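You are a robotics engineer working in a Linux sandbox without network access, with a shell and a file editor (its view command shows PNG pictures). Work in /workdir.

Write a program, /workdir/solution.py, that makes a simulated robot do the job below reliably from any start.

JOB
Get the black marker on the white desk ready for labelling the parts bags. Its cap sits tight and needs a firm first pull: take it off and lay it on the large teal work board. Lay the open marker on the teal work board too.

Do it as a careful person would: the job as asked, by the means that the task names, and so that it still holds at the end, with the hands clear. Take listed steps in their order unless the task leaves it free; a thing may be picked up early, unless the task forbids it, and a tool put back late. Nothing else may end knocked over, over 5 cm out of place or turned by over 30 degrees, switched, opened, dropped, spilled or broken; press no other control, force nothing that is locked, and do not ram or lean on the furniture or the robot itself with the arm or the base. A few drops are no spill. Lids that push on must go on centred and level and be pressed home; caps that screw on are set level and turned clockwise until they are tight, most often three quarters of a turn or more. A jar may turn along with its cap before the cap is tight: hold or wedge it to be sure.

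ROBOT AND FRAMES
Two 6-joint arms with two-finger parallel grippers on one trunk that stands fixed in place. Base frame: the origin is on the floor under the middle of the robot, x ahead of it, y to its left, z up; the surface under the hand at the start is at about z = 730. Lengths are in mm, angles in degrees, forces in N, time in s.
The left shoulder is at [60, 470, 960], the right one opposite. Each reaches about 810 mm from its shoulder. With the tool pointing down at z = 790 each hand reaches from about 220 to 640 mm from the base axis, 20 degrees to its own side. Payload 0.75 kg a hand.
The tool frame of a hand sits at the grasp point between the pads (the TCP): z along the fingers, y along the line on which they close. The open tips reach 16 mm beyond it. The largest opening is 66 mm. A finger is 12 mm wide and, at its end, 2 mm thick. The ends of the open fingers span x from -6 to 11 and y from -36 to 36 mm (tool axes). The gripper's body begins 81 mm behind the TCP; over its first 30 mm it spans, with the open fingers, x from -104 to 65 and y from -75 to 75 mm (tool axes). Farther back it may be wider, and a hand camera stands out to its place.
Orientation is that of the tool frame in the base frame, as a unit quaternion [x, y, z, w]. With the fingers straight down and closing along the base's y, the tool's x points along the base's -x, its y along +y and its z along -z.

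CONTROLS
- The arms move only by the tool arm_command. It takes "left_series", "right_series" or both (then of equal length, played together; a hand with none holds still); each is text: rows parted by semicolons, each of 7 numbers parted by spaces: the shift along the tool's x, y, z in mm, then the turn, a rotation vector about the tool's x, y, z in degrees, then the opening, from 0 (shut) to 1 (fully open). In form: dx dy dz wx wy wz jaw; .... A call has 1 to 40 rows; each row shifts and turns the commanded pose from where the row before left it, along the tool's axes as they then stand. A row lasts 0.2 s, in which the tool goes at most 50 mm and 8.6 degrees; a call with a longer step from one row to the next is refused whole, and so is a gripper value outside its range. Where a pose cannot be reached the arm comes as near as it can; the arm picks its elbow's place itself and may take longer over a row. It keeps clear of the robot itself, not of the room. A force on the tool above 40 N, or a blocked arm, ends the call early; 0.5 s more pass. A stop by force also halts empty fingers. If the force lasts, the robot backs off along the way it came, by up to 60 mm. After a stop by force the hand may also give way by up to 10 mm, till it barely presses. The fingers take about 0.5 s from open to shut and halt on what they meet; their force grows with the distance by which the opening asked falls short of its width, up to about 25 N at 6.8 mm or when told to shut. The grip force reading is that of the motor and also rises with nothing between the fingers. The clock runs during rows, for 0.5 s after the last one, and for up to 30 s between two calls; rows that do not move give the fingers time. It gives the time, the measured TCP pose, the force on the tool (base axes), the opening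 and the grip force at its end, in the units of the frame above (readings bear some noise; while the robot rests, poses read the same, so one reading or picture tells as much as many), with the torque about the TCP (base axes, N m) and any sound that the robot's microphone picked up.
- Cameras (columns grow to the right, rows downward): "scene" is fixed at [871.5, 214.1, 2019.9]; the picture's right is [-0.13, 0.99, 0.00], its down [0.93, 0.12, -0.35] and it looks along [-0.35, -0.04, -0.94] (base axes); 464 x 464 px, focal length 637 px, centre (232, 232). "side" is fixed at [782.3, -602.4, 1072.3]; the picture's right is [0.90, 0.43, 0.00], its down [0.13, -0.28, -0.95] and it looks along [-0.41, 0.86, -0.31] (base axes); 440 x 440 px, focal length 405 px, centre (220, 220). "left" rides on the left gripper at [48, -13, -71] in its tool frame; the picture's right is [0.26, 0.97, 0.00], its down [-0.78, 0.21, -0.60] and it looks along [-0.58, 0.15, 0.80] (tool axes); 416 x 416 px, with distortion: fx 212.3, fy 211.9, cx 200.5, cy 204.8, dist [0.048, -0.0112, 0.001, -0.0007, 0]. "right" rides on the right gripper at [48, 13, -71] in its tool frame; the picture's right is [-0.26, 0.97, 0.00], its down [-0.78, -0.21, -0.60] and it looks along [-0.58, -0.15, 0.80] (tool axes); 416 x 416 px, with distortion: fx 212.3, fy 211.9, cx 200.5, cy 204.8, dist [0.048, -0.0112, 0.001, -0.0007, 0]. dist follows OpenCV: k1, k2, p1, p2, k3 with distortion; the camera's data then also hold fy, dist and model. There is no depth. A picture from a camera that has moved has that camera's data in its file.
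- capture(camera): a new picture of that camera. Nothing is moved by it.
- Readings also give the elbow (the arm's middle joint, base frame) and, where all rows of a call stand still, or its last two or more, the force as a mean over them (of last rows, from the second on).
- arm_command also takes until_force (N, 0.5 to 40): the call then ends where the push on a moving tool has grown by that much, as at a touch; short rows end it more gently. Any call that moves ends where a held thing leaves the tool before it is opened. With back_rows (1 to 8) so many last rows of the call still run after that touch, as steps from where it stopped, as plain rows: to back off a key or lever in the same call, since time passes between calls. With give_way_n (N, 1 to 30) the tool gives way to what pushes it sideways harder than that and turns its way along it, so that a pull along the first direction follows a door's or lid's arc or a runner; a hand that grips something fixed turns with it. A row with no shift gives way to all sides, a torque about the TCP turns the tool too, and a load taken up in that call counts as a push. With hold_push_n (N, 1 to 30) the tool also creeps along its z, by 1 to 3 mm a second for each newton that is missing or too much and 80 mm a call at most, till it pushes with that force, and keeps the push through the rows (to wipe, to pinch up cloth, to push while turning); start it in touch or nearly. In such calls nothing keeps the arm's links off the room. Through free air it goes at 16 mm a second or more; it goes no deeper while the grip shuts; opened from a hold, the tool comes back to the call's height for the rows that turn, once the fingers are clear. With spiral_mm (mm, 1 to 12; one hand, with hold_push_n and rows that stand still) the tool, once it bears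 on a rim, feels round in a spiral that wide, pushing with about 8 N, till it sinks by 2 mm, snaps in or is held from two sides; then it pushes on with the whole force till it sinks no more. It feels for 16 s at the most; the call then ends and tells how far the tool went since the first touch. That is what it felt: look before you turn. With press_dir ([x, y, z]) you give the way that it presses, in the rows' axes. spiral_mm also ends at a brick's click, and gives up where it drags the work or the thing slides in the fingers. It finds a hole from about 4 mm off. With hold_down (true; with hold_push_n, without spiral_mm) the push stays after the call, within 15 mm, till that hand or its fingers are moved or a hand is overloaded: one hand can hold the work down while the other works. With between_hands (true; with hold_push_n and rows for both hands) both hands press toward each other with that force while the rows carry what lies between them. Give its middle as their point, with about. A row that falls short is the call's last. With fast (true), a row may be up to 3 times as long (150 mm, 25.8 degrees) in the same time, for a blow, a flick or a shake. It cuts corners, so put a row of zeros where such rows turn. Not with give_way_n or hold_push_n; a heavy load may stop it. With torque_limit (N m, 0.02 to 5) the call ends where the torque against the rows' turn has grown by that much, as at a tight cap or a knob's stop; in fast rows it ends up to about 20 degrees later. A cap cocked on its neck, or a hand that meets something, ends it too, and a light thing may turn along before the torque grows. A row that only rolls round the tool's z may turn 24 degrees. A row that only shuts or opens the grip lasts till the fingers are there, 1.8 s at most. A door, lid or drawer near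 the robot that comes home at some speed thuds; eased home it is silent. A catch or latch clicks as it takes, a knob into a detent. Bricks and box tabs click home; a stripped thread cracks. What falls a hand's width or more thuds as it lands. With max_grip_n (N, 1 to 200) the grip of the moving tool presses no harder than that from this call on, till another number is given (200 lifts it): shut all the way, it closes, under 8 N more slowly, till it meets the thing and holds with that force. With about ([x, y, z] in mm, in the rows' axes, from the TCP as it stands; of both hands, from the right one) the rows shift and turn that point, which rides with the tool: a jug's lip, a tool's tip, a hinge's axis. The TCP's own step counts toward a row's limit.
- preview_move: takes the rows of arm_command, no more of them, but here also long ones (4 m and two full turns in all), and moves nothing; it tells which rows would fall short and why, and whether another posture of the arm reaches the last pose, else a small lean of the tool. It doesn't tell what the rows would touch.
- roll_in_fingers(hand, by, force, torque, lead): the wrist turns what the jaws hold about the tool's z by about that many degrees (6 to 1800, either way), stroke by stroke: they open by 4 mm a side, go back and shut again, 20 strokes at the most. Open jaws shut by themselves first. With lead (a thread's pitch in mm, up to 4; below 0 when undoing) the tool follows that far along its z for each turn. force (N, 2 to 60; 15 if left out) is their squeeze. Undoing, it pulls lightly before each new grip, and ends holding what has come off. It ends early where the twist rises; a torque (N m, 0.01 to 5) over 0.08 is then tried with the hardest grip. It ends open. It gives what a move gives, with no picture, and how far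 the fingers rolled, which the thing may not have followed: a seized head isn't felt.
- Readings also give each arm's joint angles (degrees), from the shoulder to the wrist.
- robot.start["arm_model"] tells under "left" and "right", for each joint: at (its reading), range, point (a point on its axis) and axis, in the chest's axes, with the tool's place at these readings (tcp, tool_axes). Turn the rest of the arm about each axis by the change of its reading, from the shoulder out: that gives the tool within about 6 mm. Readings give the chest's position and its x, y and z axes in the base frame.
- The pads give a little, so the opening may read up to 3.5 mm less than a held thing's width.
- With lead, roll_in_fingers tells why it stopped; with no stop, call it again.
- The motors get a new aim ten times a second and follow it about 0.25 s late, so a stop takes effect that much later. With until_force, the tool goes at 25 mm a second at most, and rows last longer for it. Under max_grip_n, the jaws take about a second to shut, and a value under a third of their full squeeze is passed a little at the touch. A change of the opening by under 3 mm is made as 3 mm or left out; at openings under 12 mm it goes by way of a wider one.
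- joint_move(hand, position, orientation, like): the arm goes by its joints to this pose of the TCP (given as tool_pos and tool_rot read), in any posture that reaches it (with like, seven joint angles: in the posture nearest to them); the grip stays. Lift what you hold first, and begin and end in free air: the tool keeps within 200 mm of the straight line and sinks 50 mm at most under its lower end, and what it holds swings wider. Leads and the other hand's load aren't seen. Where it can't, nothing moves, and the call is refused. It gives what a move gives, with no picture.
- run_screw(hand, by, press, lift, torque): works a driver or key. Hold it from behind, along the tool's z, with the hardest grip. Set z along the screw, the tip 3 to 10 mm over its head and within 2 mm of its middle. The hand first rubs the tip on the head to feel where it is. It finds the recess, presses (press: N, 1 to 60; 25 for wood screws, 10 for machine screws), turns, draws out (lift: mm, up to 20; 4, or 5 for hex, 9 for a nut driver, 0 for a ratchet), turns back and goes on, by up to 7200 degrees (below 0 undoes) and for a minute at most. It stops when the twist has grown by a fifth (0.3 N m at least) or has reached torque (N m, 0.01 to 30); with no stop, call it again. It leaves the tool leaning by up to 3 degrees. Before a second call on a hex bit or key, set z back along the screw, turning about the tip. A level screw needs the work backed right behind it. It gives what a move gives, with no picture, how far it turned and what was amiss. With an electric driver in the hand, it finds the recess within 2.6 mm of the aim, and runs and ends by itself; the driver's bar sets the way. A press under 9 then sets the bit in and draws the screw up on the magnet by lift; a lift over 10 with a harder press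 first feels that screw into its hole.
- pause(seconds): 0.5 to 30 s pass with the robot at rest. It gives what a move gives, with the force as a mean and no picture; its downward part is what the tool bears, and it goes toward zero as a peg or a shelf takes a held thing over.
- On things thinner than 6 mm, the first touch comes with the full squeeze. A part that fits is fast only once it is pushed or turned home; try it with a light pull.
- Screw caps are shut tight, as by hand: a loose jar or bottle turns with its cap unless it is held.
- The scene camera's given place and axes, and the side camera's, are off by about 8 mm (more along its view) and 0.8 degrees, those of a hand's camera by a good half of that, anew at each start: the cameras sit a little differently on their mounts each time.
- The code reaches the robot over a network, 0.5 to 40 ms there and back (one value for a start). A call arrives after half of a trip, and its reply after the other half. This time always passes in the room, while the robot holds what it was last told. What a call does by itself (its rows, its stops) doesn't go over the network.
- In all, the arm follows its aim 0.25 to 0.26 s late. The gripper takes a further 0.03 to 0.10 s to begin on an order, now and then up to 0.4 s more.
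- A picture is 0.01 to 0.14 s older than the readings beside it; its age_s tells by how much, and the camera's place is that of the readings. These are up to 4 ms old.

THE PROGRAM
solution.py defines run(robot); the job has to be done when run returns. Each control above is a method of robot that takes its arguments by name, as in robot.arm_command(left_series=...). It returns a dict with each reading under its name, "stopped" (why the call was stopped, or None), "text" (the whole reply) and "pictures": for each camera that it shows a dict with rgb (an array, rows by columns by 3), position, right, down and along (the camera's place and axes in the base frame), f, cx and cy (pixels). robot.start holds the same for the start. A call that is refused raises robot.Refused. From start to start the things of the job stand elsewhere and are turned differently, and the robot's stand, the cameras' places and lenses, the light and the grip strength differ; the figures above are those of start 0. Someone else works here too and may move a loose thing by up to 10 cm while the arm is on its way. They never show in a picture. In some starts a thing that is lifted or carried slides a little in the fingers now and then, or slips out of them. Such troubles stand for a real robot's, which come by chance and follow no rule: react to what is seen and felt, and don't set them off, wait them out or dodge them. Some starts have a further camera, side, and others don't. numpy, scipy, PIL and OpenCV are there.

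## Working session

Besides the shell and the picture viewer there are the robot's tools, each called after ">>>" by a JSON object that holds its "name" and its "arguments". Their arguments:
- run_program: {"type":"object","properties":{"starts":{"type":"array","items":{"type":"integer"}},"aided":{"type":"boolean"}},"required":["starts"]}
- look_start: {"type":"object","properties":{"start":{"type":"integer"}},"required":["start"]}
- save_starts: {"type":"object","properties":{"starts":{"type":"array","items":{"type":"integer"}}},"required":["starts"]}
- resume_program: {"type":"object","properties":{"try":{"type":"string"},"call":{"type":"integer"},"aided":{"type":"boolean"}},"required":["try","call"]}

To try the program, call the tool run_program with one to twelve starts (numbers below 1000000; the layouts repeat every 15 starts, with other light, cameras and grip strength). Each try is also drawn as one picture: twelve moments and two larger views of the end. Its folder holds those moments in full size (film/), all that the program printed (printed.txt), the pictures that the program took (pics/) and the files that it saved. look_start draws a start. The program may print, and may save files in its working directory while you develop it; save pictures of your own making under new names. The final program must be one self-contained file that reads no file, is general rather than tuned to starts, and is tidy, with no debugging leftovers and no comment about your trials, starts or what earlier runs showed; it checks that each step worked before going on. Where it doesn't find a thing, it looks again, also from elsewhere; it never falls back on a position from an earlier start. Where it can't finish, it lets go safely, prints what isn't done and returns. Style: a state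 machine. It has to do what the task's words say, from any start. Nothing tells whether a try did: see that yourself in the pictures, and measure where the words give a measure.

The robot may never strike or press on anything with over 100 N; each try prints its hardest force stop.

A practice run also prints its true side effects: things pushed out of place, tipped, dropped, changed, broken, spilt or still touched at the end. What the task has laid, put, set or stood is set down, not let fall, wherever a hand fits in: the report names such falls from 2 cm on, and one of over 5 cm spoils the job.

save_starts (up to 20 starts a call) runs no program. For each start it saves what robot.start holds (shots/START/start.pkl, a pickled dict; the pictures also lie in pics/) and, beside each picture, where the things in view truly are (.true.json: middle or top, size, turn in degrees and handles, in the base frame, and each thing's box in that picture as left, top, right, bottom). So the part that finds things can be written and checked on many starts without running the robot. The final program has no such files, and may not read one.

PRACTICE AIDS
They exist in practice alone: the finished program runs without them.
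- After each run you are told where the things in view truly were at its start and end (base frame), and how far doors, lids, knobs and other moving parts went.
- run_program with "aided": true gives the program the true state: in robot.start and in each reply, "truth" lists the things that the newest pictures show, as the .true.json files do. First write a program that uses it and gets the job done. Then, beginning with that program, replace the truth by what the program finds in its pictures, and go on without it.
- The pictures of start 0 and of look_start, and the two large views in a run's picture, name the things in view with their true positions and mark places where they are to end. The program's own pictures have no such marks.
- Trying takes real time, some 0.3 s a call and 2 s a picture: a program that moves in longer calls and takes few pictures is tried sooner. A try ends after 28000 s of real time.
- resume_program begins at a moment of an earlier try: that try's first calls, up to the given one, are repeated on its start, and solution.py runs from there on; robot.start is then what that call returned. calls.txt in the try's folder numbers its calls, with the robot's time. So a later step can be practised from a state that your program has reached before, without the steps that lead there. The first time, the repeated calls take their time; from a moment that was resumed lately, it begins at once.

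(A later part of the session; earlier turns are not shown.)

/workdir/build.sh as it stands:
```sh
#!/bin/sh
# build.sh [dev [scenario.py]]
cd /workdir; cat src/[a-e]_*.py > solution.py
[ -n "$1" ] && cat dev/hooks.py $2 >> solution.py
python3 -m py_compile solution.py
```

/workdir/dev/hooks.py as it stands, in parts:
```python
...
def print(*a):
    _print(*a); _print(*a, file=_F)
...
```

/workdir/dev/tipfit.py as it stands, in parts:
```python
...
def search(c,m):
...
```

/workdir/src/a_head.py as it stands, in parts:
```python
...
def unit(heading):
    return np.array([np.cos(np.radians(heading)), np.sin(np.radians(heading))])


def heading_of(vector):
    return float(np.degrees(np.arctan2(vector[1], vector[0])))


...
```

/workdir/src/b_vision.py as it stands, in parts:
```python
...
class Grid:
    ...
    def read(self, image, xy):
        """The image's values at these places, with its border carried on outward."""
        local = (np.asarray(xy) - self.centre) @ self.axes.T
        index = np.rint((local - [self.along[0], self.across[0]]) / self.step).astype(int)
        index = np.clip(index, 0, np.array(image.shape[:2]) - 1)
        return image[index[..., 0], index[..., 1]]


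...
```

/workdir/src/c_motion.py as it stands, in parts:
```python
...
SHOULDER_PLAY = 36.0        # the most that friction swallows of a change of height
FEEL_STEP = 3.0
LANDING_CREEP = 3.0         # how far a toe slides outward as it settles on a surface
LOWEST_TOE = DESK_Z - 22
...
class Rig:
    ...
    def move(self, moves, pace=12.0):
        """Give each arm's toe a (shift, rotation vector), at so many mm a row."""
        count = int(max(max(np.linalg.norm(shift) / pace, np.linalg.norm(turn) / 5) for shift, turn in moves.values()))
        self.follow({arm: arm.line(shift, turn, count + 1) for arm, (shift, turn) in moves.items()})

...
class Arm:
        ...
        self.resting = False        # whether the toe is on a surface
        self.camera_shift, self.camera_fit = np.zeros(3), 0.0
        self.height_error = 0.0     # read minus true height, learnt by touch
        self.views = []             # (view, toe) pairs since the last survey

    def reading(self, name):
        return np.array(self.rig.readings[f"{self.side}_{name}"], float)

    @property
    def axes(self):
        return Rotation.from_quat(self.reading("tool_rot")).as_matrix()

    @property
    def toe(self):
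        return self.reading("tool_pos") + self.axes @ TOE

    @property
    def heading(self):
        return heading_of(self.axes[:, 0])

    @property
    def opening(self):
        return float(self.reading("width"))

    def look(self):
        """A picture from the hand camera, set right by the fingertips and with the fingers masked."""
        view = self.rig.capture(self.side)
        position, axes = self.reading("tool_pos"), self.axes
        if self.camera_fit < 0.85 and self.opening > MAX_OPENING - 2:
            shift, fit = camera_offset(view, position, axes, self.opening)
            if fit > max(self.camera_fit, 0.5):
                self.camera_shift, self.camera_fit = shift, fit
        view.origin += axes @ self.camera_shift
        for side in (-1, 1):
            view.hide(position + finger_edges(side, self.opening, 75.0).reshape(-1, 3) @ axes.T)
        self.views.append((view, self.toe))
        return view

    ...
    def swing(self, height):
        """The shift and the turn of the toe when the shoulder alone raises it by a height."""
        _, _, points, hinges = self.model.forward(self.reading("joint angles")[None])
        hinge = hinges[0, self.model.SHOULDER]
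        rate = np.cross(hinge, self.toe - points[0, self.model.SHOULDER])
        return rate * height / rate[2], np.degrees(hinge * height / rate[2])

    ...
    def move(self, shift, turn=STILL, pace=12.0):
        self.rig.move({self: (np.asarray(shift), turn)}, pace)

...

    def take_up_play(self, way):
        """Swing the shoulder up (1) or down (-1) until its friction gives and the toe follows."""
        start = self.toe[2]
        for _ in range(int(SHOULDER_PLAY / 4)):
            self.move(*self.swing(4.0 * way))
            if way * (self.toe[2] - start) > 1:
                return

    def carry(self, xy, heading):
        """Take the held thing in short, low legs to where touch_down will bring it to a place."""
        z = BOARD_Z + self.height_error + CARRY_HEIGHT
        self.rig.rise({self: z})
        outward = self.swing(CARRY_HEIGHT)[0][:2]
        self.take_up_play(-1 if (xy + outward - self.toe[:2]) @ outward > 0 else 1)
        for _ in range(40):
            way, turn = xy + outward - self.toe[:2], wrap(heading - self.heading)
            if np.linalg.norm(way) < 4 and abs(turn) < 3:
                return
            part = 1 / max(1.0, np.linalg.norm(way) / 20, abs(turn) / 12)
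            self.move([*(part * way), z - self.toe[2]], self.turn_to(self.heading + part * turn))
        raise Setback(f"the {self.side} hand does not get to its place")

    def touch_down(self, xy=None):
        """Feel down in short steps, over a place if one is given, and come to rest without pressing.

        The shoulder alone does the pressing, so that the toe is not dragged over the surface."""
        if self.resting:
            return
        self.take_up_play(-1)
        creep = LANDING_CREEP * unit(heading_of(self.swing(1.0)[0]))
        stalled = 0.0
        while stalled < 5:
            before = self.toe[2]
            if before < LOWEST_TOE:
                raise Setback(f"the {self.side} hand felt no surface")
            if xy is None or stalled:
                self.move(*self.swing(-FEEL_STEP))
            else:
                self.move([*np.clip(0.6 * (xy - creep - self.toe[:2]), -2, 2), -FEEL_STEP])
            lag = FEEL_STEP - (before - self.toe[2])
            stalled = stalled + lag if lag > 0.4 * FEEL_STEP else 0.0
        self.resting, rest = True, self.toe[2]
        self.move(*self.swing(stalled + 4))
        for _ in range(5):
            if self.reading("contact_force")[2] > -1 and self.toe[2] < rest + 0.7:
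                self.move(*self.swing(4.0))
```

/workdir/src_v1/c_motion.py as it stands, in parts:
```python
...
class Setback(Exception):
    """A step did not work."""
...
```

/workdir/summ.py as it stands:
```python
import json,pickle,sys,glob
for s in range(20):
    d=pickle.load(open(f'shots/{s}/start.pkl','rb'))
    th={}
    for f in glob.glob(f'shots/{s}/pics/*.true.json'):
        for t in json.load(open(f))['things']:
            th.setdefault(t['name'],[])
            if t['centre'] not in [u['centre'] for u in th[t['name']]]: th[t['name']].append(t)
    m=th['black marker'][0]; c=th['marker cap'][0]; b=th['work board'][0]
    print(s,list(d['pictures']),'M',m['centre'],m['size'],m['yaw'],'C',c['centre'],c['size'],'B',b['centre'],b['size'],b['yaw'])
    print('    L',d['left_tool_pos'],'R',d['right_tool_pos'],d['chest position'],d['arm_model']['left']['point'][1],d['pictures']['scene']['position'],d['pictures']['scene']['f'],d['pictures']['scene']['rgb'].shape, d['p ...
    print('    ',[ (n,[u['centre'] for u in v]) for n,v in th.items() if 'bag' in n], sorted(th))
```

>>> {"name": "run_program", "arguments": {"starts": [9,13,14,15,16,17]}}

```text
start 9: the program ran to its end; ended at 114 s after 130 calls; force stops 0; side effects: none; picture: runs/009_start9/film.png
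truly, at the start (base frame, mm): black marker middle [391.0, 14.0, 735.0], turned 0.0 degrees; work board middle [638.0, 178.0, 736.0], turned 89.0 degrees; open plastic bag middle [500.0, 355.0, 789.0]; marker cap middle [391.0, 72.0, 736.0], turned 0.0 degrees; small plastic bag middle [508.0, 248.0, 744.0]; remote back cover middle [530.0, -135.0, 742.0], turned 170.0 degrees; small plastic bag middle [513.0, 165.0, 744.0]; car remote middle [537.0, -136.0, 735.0], turned 170.0 degrees; remote back cover middle [560.0, -225.0, 742.0], turned -170.0 degrees; car remote middle [567.0, -224.0, 735.0], turned -170.0 degrees; remote back cover middle [625.0, -115.0, 742.0], turned 94.0 degrees; new remote shell middle [625.0, -122.0, 735.0], turned 94.0 degrees; coin cell middle [492.0, -365.0, 736.0], turned -90.0 degrees; plastic job tag middle [632.0, -230.0, 731.0], turned -94.0 degrees; bag of spare parts middle [700.0, 328.0, 772.0]; coin cell middle [489.0, -395.0, 736.0], turned -90.0 degrees
truly, at the end (base frame, mm): black marker middle [519.0, 39.0, 747.0], turned -30.0 degrees; work board middle [641.0, 179.0, 736.0], turned 89.0 degrees; open plastic bag middle [501.0, 355.0, 789.0]; small plastic bag middle [510.0, 249.0, 744.0]; coin cell middle [492.0, -365.0, 736.0], turned -90.0 degrees; coin cell middle [489.0, -395.0, 736.0], turned -90.0 degrees; cell tray middle [490.0, -395.0, 733.0], turned 90.0 degrees; coin cell middle [492.0, -425.0, 736.0], turned -90.0 degrees; small plastic bag middle [516.0, 165.0, 744.0]; remote back cover middle [560.0, -225.0, 742.0], turned -170.0 degrees; car remote middle [567.0, -224.0, 735.0], turned -170.0 degrees; remote back cover middle [530.0, -135.0, 742.0], turned 170.0 degrees; car remote middle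 [537.0, -136.0, 735.0], turned 170.0 degrees; marker cap middle [496.0, 91.0, 748.0], turned 28.0 degrees; signal tester button middle [636.0, -325.0, 755.0], slid to -0.0 (shut 0.0, open 2.0); signal tester middle [630.0, -325.0, 741.0], turned -90.0 degrees
truly, parts that move: signal tester button slides from 0 (shut) to 2 (open) mm: -0 at the start, -0 to -0 on the way, -0 at the end
SURVEY
INSPECT
GRIP_BARREL
GRIP_CAP
PULL
LAY_CAP
LAY_MARKER
SURVEY
Done: the cap and the open marker lie on the work board.

start 13: the program ran to its end; ended at 113 s after 132 calls; force stops 0; side effects: none; picture: runs/009_start13/film.png
truly, at the start (base frame, mm): black marker middle [391.0, 14.0, 735.0], turned 0.0 degrees; work board middle [638.0, 178.0, 736.0], turned 89.0 degrees; open plastic bag middle [500.0, 355.0, 789.0]; small plastic bag middle [508.0, 248.0, 744.0]; small plastic bag middle [513.0, 165.0, 744.0]; marker cap middle [391.0, 72.0, 736.0], turned 0.0 degrees; remote back cover middle [530.0, -135.0, 742.0], turned 170.0 degrees; car remote middle [537.0, -136.0, 735.0], turned 170.0 degrees; remote back cover middle [560.0, -225.0, 742.0], turned -170.0 degrees; car remote middle [567.0, -224.0, 735.0], turned -170.0 degrees; bag of spare parts middle [700.0, 328.0, 772.0]; remote back cover middle [625.0, -115.0, 742.0], turned 94.0 degrees; new remote shell middle [625.0, -122.0, 735.0], turned 94.0 degrees; coin cell middle [492.0, -365.0, 736.0], turned -90.0 degrees; plastic job tag middle [632.0, -230.0, 731.0], turned -94.0 degrees; cell tray middle [490.0, -395.0, 733.0], turned 90.0 degrees
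truly, at the end (base frame, mm): black marker middle [519.0, 36.0, 747.0], turned -30.0 degrees; work board middle [638.0, 178.0, 736.0], turned 89.0 degrees; open plastic bag middle [500.0, 355.0, 789.0]; small plastic bag middle [508.0, 248.0, 744.0]; coin cell middle [492.0, -365.0, 736.0], turned -90.0 degrees; cell tray middle [490.0, -395.0, 733.0], turned 90.0 degrees; small plastic bag middle [513.0, 165.0, 744.0]; remote back cover middle [560.0, -225.0, 742.0], turned -170.0 degrees; car remote middle [567.0, -224.0, 735.0], turned -170.0 degrees; remote back cover middle [530.0, -135.0, 742.0], turned 170.0 degrees; marker cap middle [488.0, 90.0, 748.0], turned 22.0 degrees; car remote middle [537.0, -136.0, 735.0], turned 170.0 degrees; signal tester button middle [636.0, -325.0, 755.0], slid to -0.0 (shut 0.0, open 2.0); signal tester middle [630.0, -325.0, 741.0], turned -90.0 degrees; cell tester middle [615.0, -415.0, 742.0], turned -90.0 degrees; plastic job tag middle [632.0, -230.0, 731.0], turned -94.0 degrees
truly, parts that move: signal tester button slides from 0 (shut) to 2 (open) mm: -0 at the start, -0 to -0 on the way, -0 at the end
SURVEY
INSPECT
GRIP_BARREL
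GRIP_CAP
PULL
LAY_CAP
LAY_MARKER
SURVEY
Done: the cap and the open marker lie on the work board.

start 14: the program ran to its end; ended at 108 s after 127 calls; force stops 0; side effects: none; picture: runs/009_start14/film.png
truly, at the start (base frame, mm): black marker middle [391.0, 14.0, 735.0], turned 0.0 degrees; work board middle [638.0, 178.0, 736.0], turned 89.0 degrees; marker cap middle [391.0, 72.0, 736.0], turned 0.0 degrees; open plastic bag middle [500.0, 355.0, 789.0]; small plastic bag middle [508.0, 248.0, 744.0]; small plastic bag middle [513.0, 165.0, 744.0]; remote back cover middle [530.0, -135.0, 742.0], turned 170.0 degrees; car remote middle [537.0, -136.0, 735.0], turned 170.0 degrees; remote back cover middle [560.0, -225.0, 742.0], turned -170.0 degrees; car remote middle [567.0, -224.0, 735.0], turned -170.0 degrees; remote back cover middle [625.0, -115.0, 742.0], turned 94.0 degrees; new remote shell middle [625.0, -122.0, 735.0], turned 94.0 degrees; coin cell middle [492.0, -365.0, 736.0], turned -90.0 degrees; bag of spare parts middle [700.0, 328.0, 772.0]; plastic job tag middle [632.0, -230.0, 731.0], turned -94.0 degrees; coin cell middle [489.0, -395.0, 736.0], turned -90.0 degrees
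truly, at the end (base frame, mm): black marker middle [525.0, 47.0, 747.0], turned -30.0 degrees; work board middle [638.0, 178.0, 736.0], turned 89.0 degrees; open plastic bag middle [500.0, 355.0, 789.0]; coin cell middle [492.0, -365.0, 736.0], turned -90.0 degrees; small plastic bag middle [508.0, 248.0, 744.0]; coin cell middle [489.0, -395.0, 736.0], turned -90.0 degrees; cell tray middle [490.0, -395.0, 733.0], turned 90.0 degrees; coin cell middle [492.0, -425.0, 736.0], turned -90.0 degrees; small plastic bag middle [513.0, 164.0, 744.0]; remote back cover middle [560.0, -225.0, 742.0], turned -170.0 degrees; car remote middle [567.0, -224.0, 735.0], turned -170.0 degrees; remote back cover middle [530.0, -135.0, 742.0], turned 170.0 degrees; car remote middle [537.0, -136.0, 735.0], turned 170.0 degrees; marker cap middle [486.0, 77.0, 748.0], turned 28.0 degrees; signal tester button middle [636.0, -325.0, 755.0], slid to -0.0 (shut 0.0, open 2.0); signal tester middle [630.0, -325.0, 741.0], turned -90.0 degrees
truly, parts that move: signal tester button slides from 0 (shut) to 2 (open) mm: -0 at the start, -0 to -0 on the way, -0 at the end
SURVEY
INSPECT
GRIP_BARREL
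GRIP_CAP
PULL
LAY_CAP
LAY_MARKER
SURVEY
Done: the cap and the open marker lie on the work board.

start 15: the program ran to its end; ended at 113 s after 134 calls; force stops 0; side effects: none; picture: runs/009_start15/film.png
truly, at the start (base frame, mm): black marker middle [391.0, 14.0, 735.0], turned 0.0 degrees; work board middle [617.0, 199.0, 736.0], turned -92.0 degrees; open plastic bag middle [499.0, 345.0, 789.0]; small plastic bag middle [508.0, 245.0, 744.0]; small plastic bag middle [513.0, 162.0, 744.0]; marker cap middle [391.0, 72.0, 736.0], turned 0.0 degrees; bag of spare parts middle [700.0, 325.0, 772.0]; remote back cover middle [530.0, -135.0, 742.0], turned 170.0 degrees; car remote middle [537.0, -136.0, 735.0], turned 170.0 degrees; remote back cover middle [560.0, -225.0, 742.0], turned -170.0 degrees; car remote middle [567.0, -224.0, 735.0], turned -170.0 degrees; remote back cover middle [625.0, -115.0, 742.0], turned 94.0 degrees; new remote shell middle [625.0, -122.0, 735.0], turned 94.0 degrees; coin cell middle [492.0, -365.0, 736.0], turned -90.0 degrees
truly, at the end (base frame, mm): black marker middle [549.0, 59.0, 747.0], turned -35.0 degrees; work board middle [617.0, 199.0, 736.0], turned -92.0 degrees; open plastic bag middle [499.0, 345.0, 789.0]; small plastic bag middle [508.0, 245.0, 744.0]; small plastic bag middle [513.0, 162.0, 744.0]; remote back cover middle [560.0, -225.0, 742.0], turned -170.0 degrees; car remote middle [567.0, -224.0, 735.0], turned -170.0 degrees; remote back cover middle [530.0, -135.0, 742.0], turned 170.0 degrees; marker cap middle [481.0, 84.0, 748.0], turned 33.0 degrees; car remote middle [537.0, -136.0, 735.0], turned 170.0 degrees; signal tester button middle [636.0,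 -325.0, 755.0], slid to -0.0 (shut 0.0, open 2.0); signal tester middle [630.0, -325.0, 741.0], turned -90.0 degrees; plastic job tag middle [632.0, -230.0, 731.0], turned -94.0 degrees; remote back cover middle [625.0, -115.0, 742.0], turned 94.0 degrees; new remote shell middle [625.0, -122.0, 735.0], turned 94.0 degrees; plastic job tag middle [679.0, -218.0, 731.0], turned -87.0 degrees
truly, parts that move: signal tester button slides from 0 (shut) to 2 (open) mm: -0 at the start, -0 to -0 on the way, -0 at the end
SURVEY
INSPECT
GRIP_BARREL
GRIP_CAP
PULL
LAY_CAP
LAY_MARKER
SURVEY
Done: the cap and the open marker lie on the work board.

start 16: the program ran to its end; ended at 113 s after 129 calls; force stops 0; side effects: none; picture: runs/009_start16/film.png
truly, at the start (base frame, mm): black marker middle [391.0, 14.0, 735.0], turned 0.0 degrees; work board middle [637.0, 194.0, 736.0], turned 89.0 degrees; marker cap middle [391.0, 72.0, 736.0], turned 0.0 degrees; open plastic bag middle [500.0, 355.0, 789.0]; small plastic bag middle [508.0, 248.0, 744.0]; small plastic bag middle [513.0, 165.0, 744.0]; remote back cover middle [530.0, -135.0, 742.0], turned 170.0 degrees; car remote middle [537.0, -136.0, 735.0], turned 170.0 degrees; remote back cover middle [560.0, -225.0, 742.0], turned -170.0 degrees; car remote middle [567.0, -224.0, 735.0], turned -170.0 degrees; remote back cover middle [625.0, -115.0, 742.0], turned 94.0 degrees; new remote shell middle [625.0, -122.0, 735.0], turned 94.0 degrees; coin cell middle [492.0, -365.0, 736.0], turned -90.0 degrees; bag of spare parts middle [700.0, 328.0, 772.0]; plastic job tag middle [632.0, -230.0, 731.0], turned -94.0 degrees
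truly, at the end (base frame, mm): black marker middle [533.0, 56.0, 747.0], turned -29.0 degrees; work board middle [637.0, 194.0, 736.0], turned 89.0 degrees; open plastic bag middle [500.0, 355.0, 789.0]; coin cell middle [492.0, -365.0, 736.0], turned -90.0 degrees; small plastic bag middle [508.0, 248.0, 744.0]; cell tray middle [490.0, -395.0, 733.0], turned 90.0 degrees; small plastic bag middle [513.0, 165.0, 744.0]; remote back cover middle [560.0, -225.0, 742.0], turned -170.0 degrees; car remote middle [567.0, -224.0, 735.0], turned -170.0 degrees; remote back cover middle [530.0, -135.0, 742.0], turned 170.0 degrees; marker cap middle [498.0, 99.0, 748.0], turned 34.0 degrees; car remote middle [537.0, -136.0, 735.0], turned 170.0 degrees; signal tester button middle [636.0, -325.0, 755.0], slid to -0.0 (shut 0.0, open 2.0); signal tester middle [630.0, -325.0, 741.0], turned -90.0 degrees; plastic job tag middle [632.0, -230.0, 731.0], turned -94.0 degrees; remote back cover middle [625.0, -115.0, 742.0], turned 94.0 degrees
truly, parts that move: signal tester button slides from 0 (shut) to 2 (open) mm: -0 at the start, -0 to -0 on the way, -0 at the end
SURVEY
INSPECT
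GRIP_BARREL
GRIP_CAP
PULL
LAY_CAP
LAY_MARKER
SURVEY
Done: the cap and the open marker lie on the work board.

start 17: the program ran to its end; ended at 114 s after 135 calls; force stops 0; side effects: none; picture: runs/009_start17/film.png
truly, at the start (base frame, mm): black marker middle [391.0, 14.0, 735.0], turned 0.0 degrees; work board middle [613.0, 196.0, 736.0], turned -90.0 degrees; open plastic bag middle [500.0, 355.0, 789.0]; small plastic bag middle [508.0, 248.0, 744.0]; small plastic bag middle [513.0, 165.0, 744.0]; marker cap middle [391.0, 72.0, 736.0], turned 0.0 degrees; bag of spare parts middle [701.0, 328.0, 771.0]; remote back cover middle [530.0, -135.0, 742.0], turned 170.0 degrees; car remote middle [537.0, -136.0, 735.0], turned 170.0 degrees; remote back cover middle [560.0, -225.0, 742.0], turned -170.0 degrees; car remote middle [567.0, -224.0, 735.0], turned -170.0 degrees; remote back cover middle [625.0, -115.0, 742.0], turned 94.0 degrees; new remote shell middle [625.0, -122.0, 735.0], turned 94.0 degrees; plastic job tag middle [632.0, -230.0, 731.0], turned -94.0 degrees; coin cell middle [492.0, -365.0, 736.0], turned -90.0 degrees; coin cell middle [489.0, -395.0, 736.0], turned -90.0 degrees
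truly, at the end (base frame, mm): black marker middle [507.0, 46.0, 747.0], turned -39.0 degrees; work board middle [613.0, 196.0, 736.0], turned -90.0 degrees; open plastic bag middle [500.0, 355.0, 789.0]; small plastic bag middle [508.0, 248.0, 744.0]; coin cell middle [492.0, -365.0, 736.0], turned -90.0 degrees; coin cell middle [489.0, -395.0, 736.0], turned -90.0 degrees; cell tray middle [490.0, -395.0, 733.0], turned 90.0 degrees; coin cell middle [492.0, -425.0, 736.0], turned -90.0 degrees; small plastic bag middle [513.0, 165.0, 744.0]; remote back cover middle [560.0, -225.0, 742.0], turned -170.0 degrees; marker cap middle [469.0, 86.0, 748.0], turned 28.0 degrees; car remote middle [567.0, -224.0, 735.0], turned -170.0 degrees; remote back cover middle [530.0, -135.0, 742.0], turned 170.0 degrees; car remote middle [537.0, -136.0, 735.0], turned 170.0 degrees; signal tester button middle [636.0, -325.0, 755.0], slid to -0.0 (shut 0.0, open 2.0); signal tester middle [630.0, -325.0, 741.0], turned -90.0 degrees
truly, parts that move: signal tester button slides from 0 (shut) to 2 (open) mm: -0 at the start, -0 to -0 on the way, -0 at the end
SURVEY
INSPECT
GRIP_BARREL
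GRIP_CAP
PULL
LAY_CAP
LAY_MARKER
SURVEY
Done: the cap and the open marker lie on the work board.
```

```bash
cd /workdir && python3 dev/summ.py 009 | cut -c1-330; awk '/^LAY_CAP/{f=1} /^LAY_MARKER/{f=0} f' runs/008_start7/trace.txt | cut -c1-170 | head -32
```

```text
009_start13 Fmax 26 pop 18 top {'lPULL': 17, 'rPULL': 21, 'lLAY_C': 34, 'rLAY_M': 34} B[-6,0] B[-2,3] C[6,-8] C[-1,3] C[0,0] []
009_start14 Fmax 28 pop 21 top {'lPULL': 19, 'rPULL': 17, 'lLAY_C': 34, 'rLAY_M': 44} B[-2,-3] B[1,4] C[13,-12] C[-1,7] C[1,-2] []
009_start15 Fmax 28 pop 21 top {'lPULL': 18, 'rPULL': 18, 'lLAY_C': 33, 'rLAY_M': 32} B[-5,1] B[-2,1] C[5,-5] C[-2,1] C[-1,-2] []
009_start16 Fmax 25 pop 18 top {'lPULL': 18, 'rPULL': 17, 'lLAY_C': 33, 'rLAY_M': 33} B[2,-8] B[2,1] C[-13,-4] C[-4,-2] C[-2,-2] []
009_start17 Fmax 28 pop 23 top {'lPULL': 18, 'rPULL': 19, 'lLAY_C': 34, 'rLAY_M': 33} B[-3,-2] B[0,2] C[4,-9] C[-4,0] C[0,-3] []
009_start9 Fmax 26 pop 16 top {'lPULL': 17, 'rPULL': 22, 'lLAY_C': 40, 'rLAY_M': 34} B[-3,4] B[1,4] C[28,-16] C[-2,8] C[4,2] []
LAY_CAP
    # 59 capture scene log 59
    > align ('right', array([ 6., -4.])) (0.2s)
    > best_spot ('right', 35.0, Spot(toe=array([562.,   0.]), heading=60.54876407619814, merit=27.088917906426065)) (0.1s)
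    > align ('left', array([ 2., -6.])) (0.2s)
    > best_spot ('left', 35.0, Spot(toe=array([540.,  70.]), heading=-59.671156204831775, merit=17.743866104828264)) (0.1s)
    #60 l t=53.6 d=[ 5.7 -3.4 18.8] toe=[456.  101.7 766.3] h=-96.1 ln=37.1 rl=-2.9 F=[ 6.3 -5.2 -9.9] w=10.1 g=33.1 
    #61 l t=54.4 d=[0. 0. 4.] toe=[456.4 101.8 770.9] h=-96.0 ln=37.2 rl=-2.8 F=[ 7.3 -5.7 -9.3] w=10.1 g=33.4 
    #62 l t=55.1 d=[-1.1  0.7 -4. ] toe=[455.9 102.3 770. ] h=-95.9 ln=37.2 rl=-2.9 F=[13.9 -9.4 -7.9] w=10.1 g=32.7 
    #63 l t=55.8 d=[-1.2  0.7 -4. ] toe=[454.8 102.7 769.7] h=-95.7 ln=37.1 rl=-2.7 F=[ 0.4 -1.1 -4.1] w=10.1 g=32.8 
    #64 l t=56.8 d=[18.7 -5.9 -1.9] toe=[474.7  95.  779.9] h=-89.4 ln=39.2 rl=-1.0 F=[-14.6   6.6   5.9] w=10.1 g=33.1 
    #65 l t=57.8 d=[ 18.1  -6.  -12. ] toe=[494.5  89.  768.8] h=-81.2 ln=39.3 rl=0.4 F=[-12.    8.5   6.9] w=10.1 g=33.2 
    #66 l t=58.7 d=[17.7 -6.7 -0.5] toe=[512.9  81.3 767.8] h=-73.7 ln=39.4 rl=0.1 F=[-12.4   9.7   6. ] w=10.1 g=32.9 
    #67 l t=59.6 d=[17.9 -6.8  0.3] toe=[531.3  73.2 768.2] h=-65.8 ln=38.6 rl=-0.1 F=[-13.1  10.5   5.8] w=10.1 g=33.3 
    #68 l t=60.6 d=[14.4 -6.2 -0. ] toe=[545.9  66.2 768. ] h=-59.7 ln=39.2 rl=0.1 F=[-14.4  10.1   7. ] w=10.1 g=33.3 
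    # 69 capture left log 69
    > align ('left', array([4., 8.])) (0.2s)
    > best_spot ('left', 35.0, Spot(toe=array([542.,  84.]), heading=-59.65054617764712, merit=21.45418747222805)) (0.1s)
    #70 l t=61.7 d=[ 0.9 -0.7  3.9] toe=[546.6  66.8 767.5] h=-59.5 ln=39.0 rl=0.0 F=[-11.8   8.5   3.5] w=10.1 g=32.9 
    #71 l t=62.4 d=[ 0.9 -0.6  4. ] toe=[548.3  65.8 769.6] h=-59.5 ln=39.3 rl=-0.1 F=[-12.6   8.    2.1] w=10.1 g=33.1 
    #72 l t=63.4 d=[-1.  14.8 -1.2] toe=[543.8  77.4 758.2] h=-60.2 ln=38.3 rl=0.2 F=[14.1 -8.8 -7.2] w=10.1 g=33.0 
    #73 l t=64.2 d=[3.  3.2 9.8] toe=[546.   82.2 762.5] h=-59.1 ln=38.4 rl=0.3 F=[ 16.6 -10.4  -9.1] w=10.1 g=33.5 
    # 74 capture left log 74
    > align ('left', array([6., 8.])) (0.2s)
    #75 l t=65.2 d=[-1.   0.6 -4. ] toe=[546.1  82.7 762.1] h=-58.9 ln=38.7 rl=0.2 F=[11.  -7.4 -7.8] w=10.1 g=32.8 
    #76 l t=65.9 d=[-1.   0.6 -3.9] toe=[546.   82.2 762.4] h=-59.1 ln=38.8 rl=0.2 F=[12.4 -7.5 -4.4] w=10.1 g=33.3 
    #77 l t=66.6 d=[-1.   0.6 -3.9] toe=[546.   82.5 762.2] h=-59.3 ln=38.9 rl=0.1 F=[ 3.3 -2.8 -2.1] w=10.1 g=33.2 
    #78 l t=67.4 d=[-1.   0.7 -3.9] toe=[546.5  84.  761.8] h=-59.0 ln=38.6 rl=0.0 F=[ 2.6 -1.7 -0.8] w=10.1 g=33.7 
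    #79 l t=68.1 d=[-1.   0.7 -3.9] toe=[546.   84.2 761.4] h=-59.1 ln=38.5 rl=0.2 F=[-5.5  3.1  1.6] w=10.1 g=32.6 
    #80 l t=68.8 d=[-0.8  0.5 -3. ] toe=[546.1  83.3 761.3] h=-59.3 ln=38.7 rl=0.1 F=[ 0.6 -0.2  4.1] w=10.1 g=33.0 
    #81 l t=69.6 d=[-0.8  0.5 -3. ] toe=[545.1  83.  761.2] h=-59.3 ln=38.7 rl=0.3 F=[-5.2  1.7  4.8] w=10.1 g=33.1 
    #82 l t=70.3 d=[ 2.6 -1.6  9.7] toe=[545.   84.3 760.6] h=-58.8 ln=38.3 rl=0.5 F=[ 0.7 -0.6  0.1] w=10.1 g=32.4 
```

View /workdir/runs/009_start15/film.png

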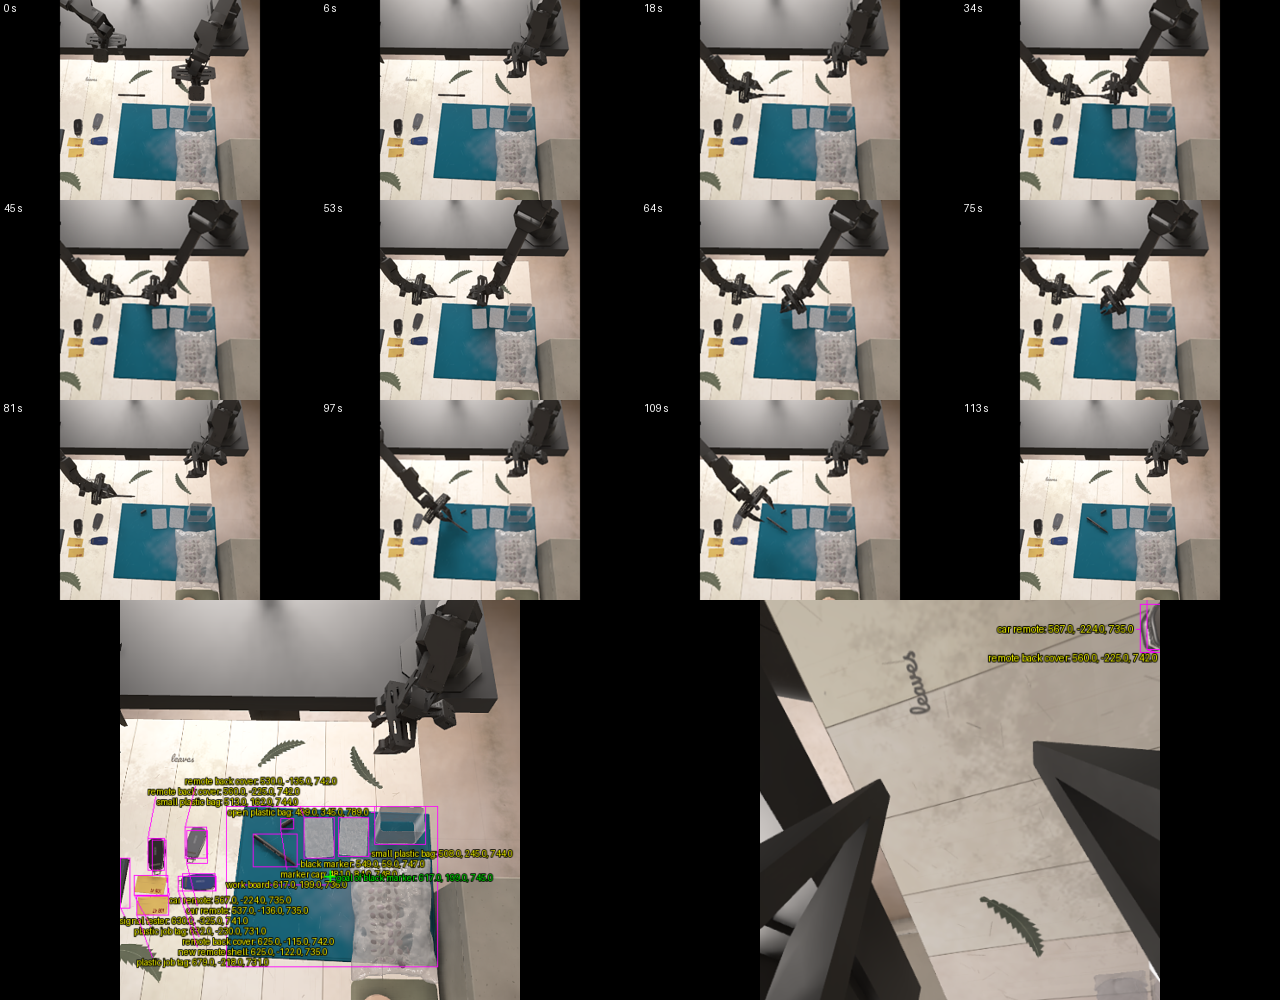

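```bash
cd /workdir && awk '/^LAY_CAP/{f=1} /^LAY_MARKER/{f=0} f' runs/008_start7/trace.txt | cut -c1-170 | sed -n '33,45p'; cat > dev/td.py <<'EOF'
# list each landing: z at release / grip, against the z at grip
import sys,re,glob,numpy as np
for d in sorted(sum((glob.glob(f'/workdir/runs/{a}_*') for a in sys.argv[1:]),[])):
    L=open(d+'/trace.txt').read().split('\n'); hist={'l':[],'r':[]}; out=[]
    for l in L:
        m=re.search(r'#(\d+) ([lr]) t=.* d=\[([^\]]*)\] toe=\[([^\]]*)\].*F=\[([^\]]*)\] w=([\d.]+) g=([\d.]+)(.*)',l)
        if not m: continue
        h=m.group(2); dd,toe,f=(np.array(m.group(i).split(),float) for i in (3,4,5)); g=float(m.group(7))
        H=hist[h]
        if H and dd[2]>7 and -3.2<H[-1][0]<-2.7 and -3.2<H[-2][0]<-2.7:
            free=[x[2] for x,y in zip(H[-12:],H[-13:]) if x[0]<-2 and y[1]-x[1]>1.8]
            out.append(f"{h}{'*' if g>15 else ''} z={H[-1][1]:.0f} F={H[-2][2]:.0f},{H[-1][2]:.0f} free={np.median(free[-4:]) if free else 0:.0f}")
        H.append((dd[2],toe[2],f[2]))
    print(d.split('/')[-1][2:],' | '.join(out[:7]))
EOF
python3 dev/td.py 008 009
```

```text
    #83 l t=71.1 d=[ 1.  -0.7  3.9] toe=[545.1  84.8 760.4] h=-59.1 ln=38.1 rl=0.2 F=[-1.  -0.2 -1.3] w=10.1 g=33.0 
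    #84 l t=72.3 d=[0. 0. 0.] toe=[545.1  84.2 760.8] h=-59.0 ln=38.3 rl=0.3 F=[ 2.7  0.1 -1. ] w=17.1 g=0.1 
    #85 l t=73.4 d=[0. 0. 0.] toe=[544.7  84.4 760.7] h=-59.1 ln=38.3 rl=0.4 F=[-5.7  3.3 -2. ] w=32.2 g=0.1 
    #86 l t=74.3 d=[ 3.4 -2.2 13.3] toe=[546.3  84.6 761.2] h=-58.9 ln=38.4 rl=0.3 F=[ 3.  -2.9 -8.6] w=32.2 g=0.0 
    #87 l t=75.2 d=[ 3.1 -2.  12.8] toe=[549.3  82.  773.7] h=-59.4 ln=39.5 rl=-0.3 F=[ 5.1 -3.  -9.1] w=32.2 g=0.1 
    #88 l t=76.4 d=[-0.1 -0.1 66.3] toe=[548.9  83.4 838.9] h=-59.4 ln=39.5 rl=-0.3 F=[ 2.  -1.1 -9.2] w=66.1 g=0.1 
    # 89 capture left log 89
    > find_thing Shape(name='cap', length=30.0, flare=1.0) [c=[555.4  74.8] h=123.0 L=30.0 w=12.9 ew=[13.2 13.1] free=(True, True) q=1.00] share=1.00 misfit=0.01 (0.1s)
    #90 l t=79.5 d=[-155.5  210.6   89.3] toe=[334.1 264.8 888.5] h=-90.3 ln=16.3 rl=-1.5 F=[10.7 -8.2 -3.5] w=66.1 g=0.1 
8_start10 r z=732 F=9,11 free=6 | l z=724 F=13,16 free=8 | l* z=739 F=9,11 free=6 | r* z=753 F=4,6 free=5
8_start11 r z=726 F=9,12 free=8 | l z=737 F=9,11 free=7 | l* z=766 F=-7,-3 free=0 | r* z=740 F=6,10 free=6
8_start12 r z=734 F=17,16 free=5 | r z=734 F=10,10 free=8 | l z=732 F=12,12 free=7 | l* z=743 F=7,12 free=6 | r* z=746 F=9,10 free=6
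8_start7 r z=737 F=10,15 free=5 | l z=735 F=12,12 free=6 | l* z=761 F=4,5 free=0 | r* z=755 F=4,7 free=5
8_start8 r z=727 F=13,14 free=7 | l z=728 F=13,17 free=8 | l* z=741 F=8,10 free=7 | r* z=728 F=9,8 free=6 | r z=728 F=10,10 free=6 | r* z=740 F=7,8 free=6
8_start9 r z=726 F=13,14 free=6 | r z=726 F=12,11 free=7 | r z=726 F=9,13 free=5 | r z=726 F=15,17 free=5 | r z=726 F=14,15 free=7 | r z=726 F=14,16 free=6 | r z=726 F=13,17 free=6
9_start13 r z=729 F=13,14 free=6 | l z=727 F=13,17 free=6 | l* z=742 F=8,11 free=7 | r* z=744 F=8,9 free=6
9_start14 r z=731 F=13,16 free=6 | l z=733 F=11,18 free=6 | l* z=745 F=10,11 free=6 | r* z=742 F=7,8 free=6
9_start15 r z=728 F=11,11 free=7 | l z=726 F=13,16 free=7 | l* z=739 F=8,9 free=6 | r* z=742 F=7,10 free=5
9_start16 r z=736 F=11,12 free=6 | l z=727 F=12,15 free=6 | l* z=743 F=9,9 free=6 | r* z=749 F=9,10 free=5
9_start17 r z=729 F=12,12 free=6 | l z=728 F=7,10 free=5 | l* z=741 F=7,12 free=5 | r* z=743 F=8,10 free=5
9_start9 r z=726 F=13,14 free=6 | l z=736 F=14,17 free=5 | l* z=749 F=8,11 free=6 | r* z=738 F=9,8 free=7
```

```bash
cd /workdir && python3 - <<'EOF'
p='/workdir/src/c_motion.py'; s=open(p).read()
s=s.replace('''    def look(self):
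        """A picture from the hand camera''','''    @property
    def support(self):
        """The upward force on the tool, the joints' friction included."""
        return self.reading("contact_force")[2]

    def look(self):
        """A picture from the hand camera''')
old=s[s.index("    def take_up_play(self, way):"):s.index("    def carry(self")]
new='''    def take_up_play(self, way):
        """Swing the shoulder up (1) or down (-1) until its friction gives and the toe follows."""
        start = self.toe[2]
        for _ in range(int(SHOULDER_PLAY / 4)):
            self.move(*self.swing(4.0 * way))
            if way * (self.toe[2] - start) > (1 if way * self.support < -3 else 5):
                return

'''
s=s.replace(old,new)
old=s[s.index("    def touch_down(self"):]
new='''    def touch_down(self, xy=None):
        """Feel down in short steps, over a place if one is given, and come to rest without pressing.

        Friction also stalls the toe, so a landing is a stall with more support than in free descent.
        The shoulder alone does the pressing, so that the toe is not dragged over the surface."""
        if self.resting:
            return
        creep = LANDING_CREEP * unit(heading_of(self.swing(1.0)[0]))
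        least, most = DESCENT_FRICTION
        friction, free_steps, stalled = most, [], 1.0
        while stalled < 5 or self.support < friction + 3:
            before = self.toe[2]
            if before < LOWEST_TOE:
                raise Setback(f"the {self.side} hand felt no surface")
            if xy is None or stalled:
                self.move(*self.swing(-FEEL_STEP))
            else:
                self.move([*np.clip(0.6 * (xy - creep - self.toe[:2]), -2, 2), -FEEL_STEP])
            lag = FEEL_STEP - (before - self.toe[2])
            stalled = stalled + lag if lag > 0.4 * FEEL_STEP else 0.0
            if not stalled:
                free_steps.append(self.support)
                friction = max(least, np.median(free_steps[-3:])) if len(free_steps) > 1 else most
        self.resting, rest = True, self.toe[2]
        self.move(*self.swing(min(stalled, 10.0) + 4))
        for _ in range(5):
            if self.support > -1 and self.toe[2] < rest + 0.7:
                self.move(*self.swing(4.0))
'''
s=s.replace(old,new)
s=s.replace("FEEL_STEP = 3.0\n","DESCENT_FRICTION = (6.5, 12.0)      # the range of what a sinking arm reads as support\nFEEL_STEP = 3.0\n")
open(p,'w').write(s)
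EOF
./build.sh dev; awk '/^LAY_MARKER/{f=1} /^SURVEY/{f=0} f' runs/008_start10/trace.txt | cut -c1-150 | tail -22
```

```text
    #104 r t=89.2 d=[16.  11.   0.1] toe=[445.   24.4 764.6] h=77.5 ln=39.0 rl=-0.0 F=[-11.4 -11.5   6.1] w=8.5 g=33.2 
    #105 r t=90.1 d=[16.3 10.8 -0.2] toe=[461.9  35.4 763.6] h=73.0 ln=38.9 rl=-0.1 F=[-11.4 -13.2   6.1] w=8.5 g=33.1 
    #106 r t=91.1 d=[16.1 11.1  0.8] toe=[477.8  47.3 764.5] h=68.4 ln=38.9 rl=-0.0 F=[-11.4 -13.8   5.6] w=8.5 g=33.3 
    #107 r t=92.0 d=[16.2 11.   0.1] toe=[495.6  59.4 764.6] h=64.2 ln=39.1 rl=0.2 F=[-15.2 -16.1   5.2] w=8.5 g=33.2 
    #108 r t=92.7 d=[ 9.2  7.2 -0.1] toe=[505.1  67.3 763.9] h=60.9 ln=39.0 rl=-0.4 F=[-16.3 -17.9   4.8] w=8.5 g=33.8 
    # 109 capture right log 109
    > align ('right', array([-24.,   4.])) (0.3s)
    #110 r t=93.9 d=[-0.7 -0.8 -3.9] toe=[505.   67.3 761.4] h=61.0 ln=38.9 rl=-0.3 F=[-15.1 -16.    5.2] w=8.5 g=32.9 
    #111 r t=94.6 d=[-0.5 -0.6 -3. ] toe=[504.7  66.6 759.1] h=61.0 ln=38.6 rl=-0.4 F=[-1.7 -2.1  4.8] w=8.5 g=33.6 
    #112 r t=95.3 d=[-0.6 -0.6 -3. ] toe=[503.6  65.9 753.9] h=60.8 ln=38.2 rl=-0.4 F=[-16.2 -17.6   5.3] w=8.5 g=32.3 
    #113 r t=96.1 d=[-0.6 -0.6 -3. ] toe=[503.7  66.2 754. ] h=60.9 ln=38.3 rl=-0.4 F=[-1.1 -1.6  4.5] w=8.5 g=33.1 
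    #114 r t=96.8 d=[-0.6 -0.6 -3. ] toe=[503.7  66.2 753. ] h=60.8 ln=38.4 rl=-0.4 F=[-6.1 -8.   6.1] w=8.5 g=32.6 
    #115 r t=97.6 d=[1.7 1.9 9. ] toe=[503.3  65.9 752.7] h=61.0 ln=38.2 rl=-0.1 F=[-2.9 -1.6  0.3] w=8.5 g=32.5 
    #116 r t=98.4 d=[0.8 0.8 3.9] toe=[501.8  66.7 753.2] h=61.3 ln=38.1 rl=-0.4 F=[-2.7 -2.9  2. ] w=8.5 g=33.0 
    #117 r t=99.1 d=[0.7 0.8 4. ] toe=[502.2  67.2 753.3] h=61.3 ln=38.3 rl=-0.4 F=[-1.  -1.5 -2. ] w=8.5 g=32.7 
    #118 r t=100.2 d=[0. 0. 0.] toe=[502.2  67.1 753.2] h=60.9 ln=38.3 rl=-0.6 F=[10.9 11.7 -2.8] w=15.3 g=0.1 
    #119 r t=101.4 d=[0. 0. 0.] toe=[503.   66.3 753. ] h=61.2 ln=38.1 rl=-0.2 F=[ 4.5  2.2 -1.3] w=32.4 g=0.0 
    #120 r t=102.3 d=[ 3.4  3.6 17.2] toe=[502.4  66.5 753.4] h=61.2 ln=38.2 rl=-0.4 F=[ 9.7 11.8 -8.4] w=32.4 g=0.0 
    #121 r t=103.2 d=[ 2.9  3.3 16.9] toe=[505.7  70.4 771.3] h=61.7 ln=39.6 rl=0.2 F=[14.3 13.8 -7.4] w=32.4 g=0.0 
    #122 r t=104.4 d=[ 0.3 -0.  68.7] toe=[505.4  69.1 837.2] h=61.2 ln=39.5 rl=0.0 F=[-0.2 -1.5 -8.2] w=66.0 g=0.0 
    # 123 capture right log 123
    > find_thing Shape(name='marker', length=128.0, flare=0.65) [c=[525.5  97. ] h=60.9 L=126.0 w=11.3 ew=[11.4  7.6] free=(True, True) q=0.95] share=
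```

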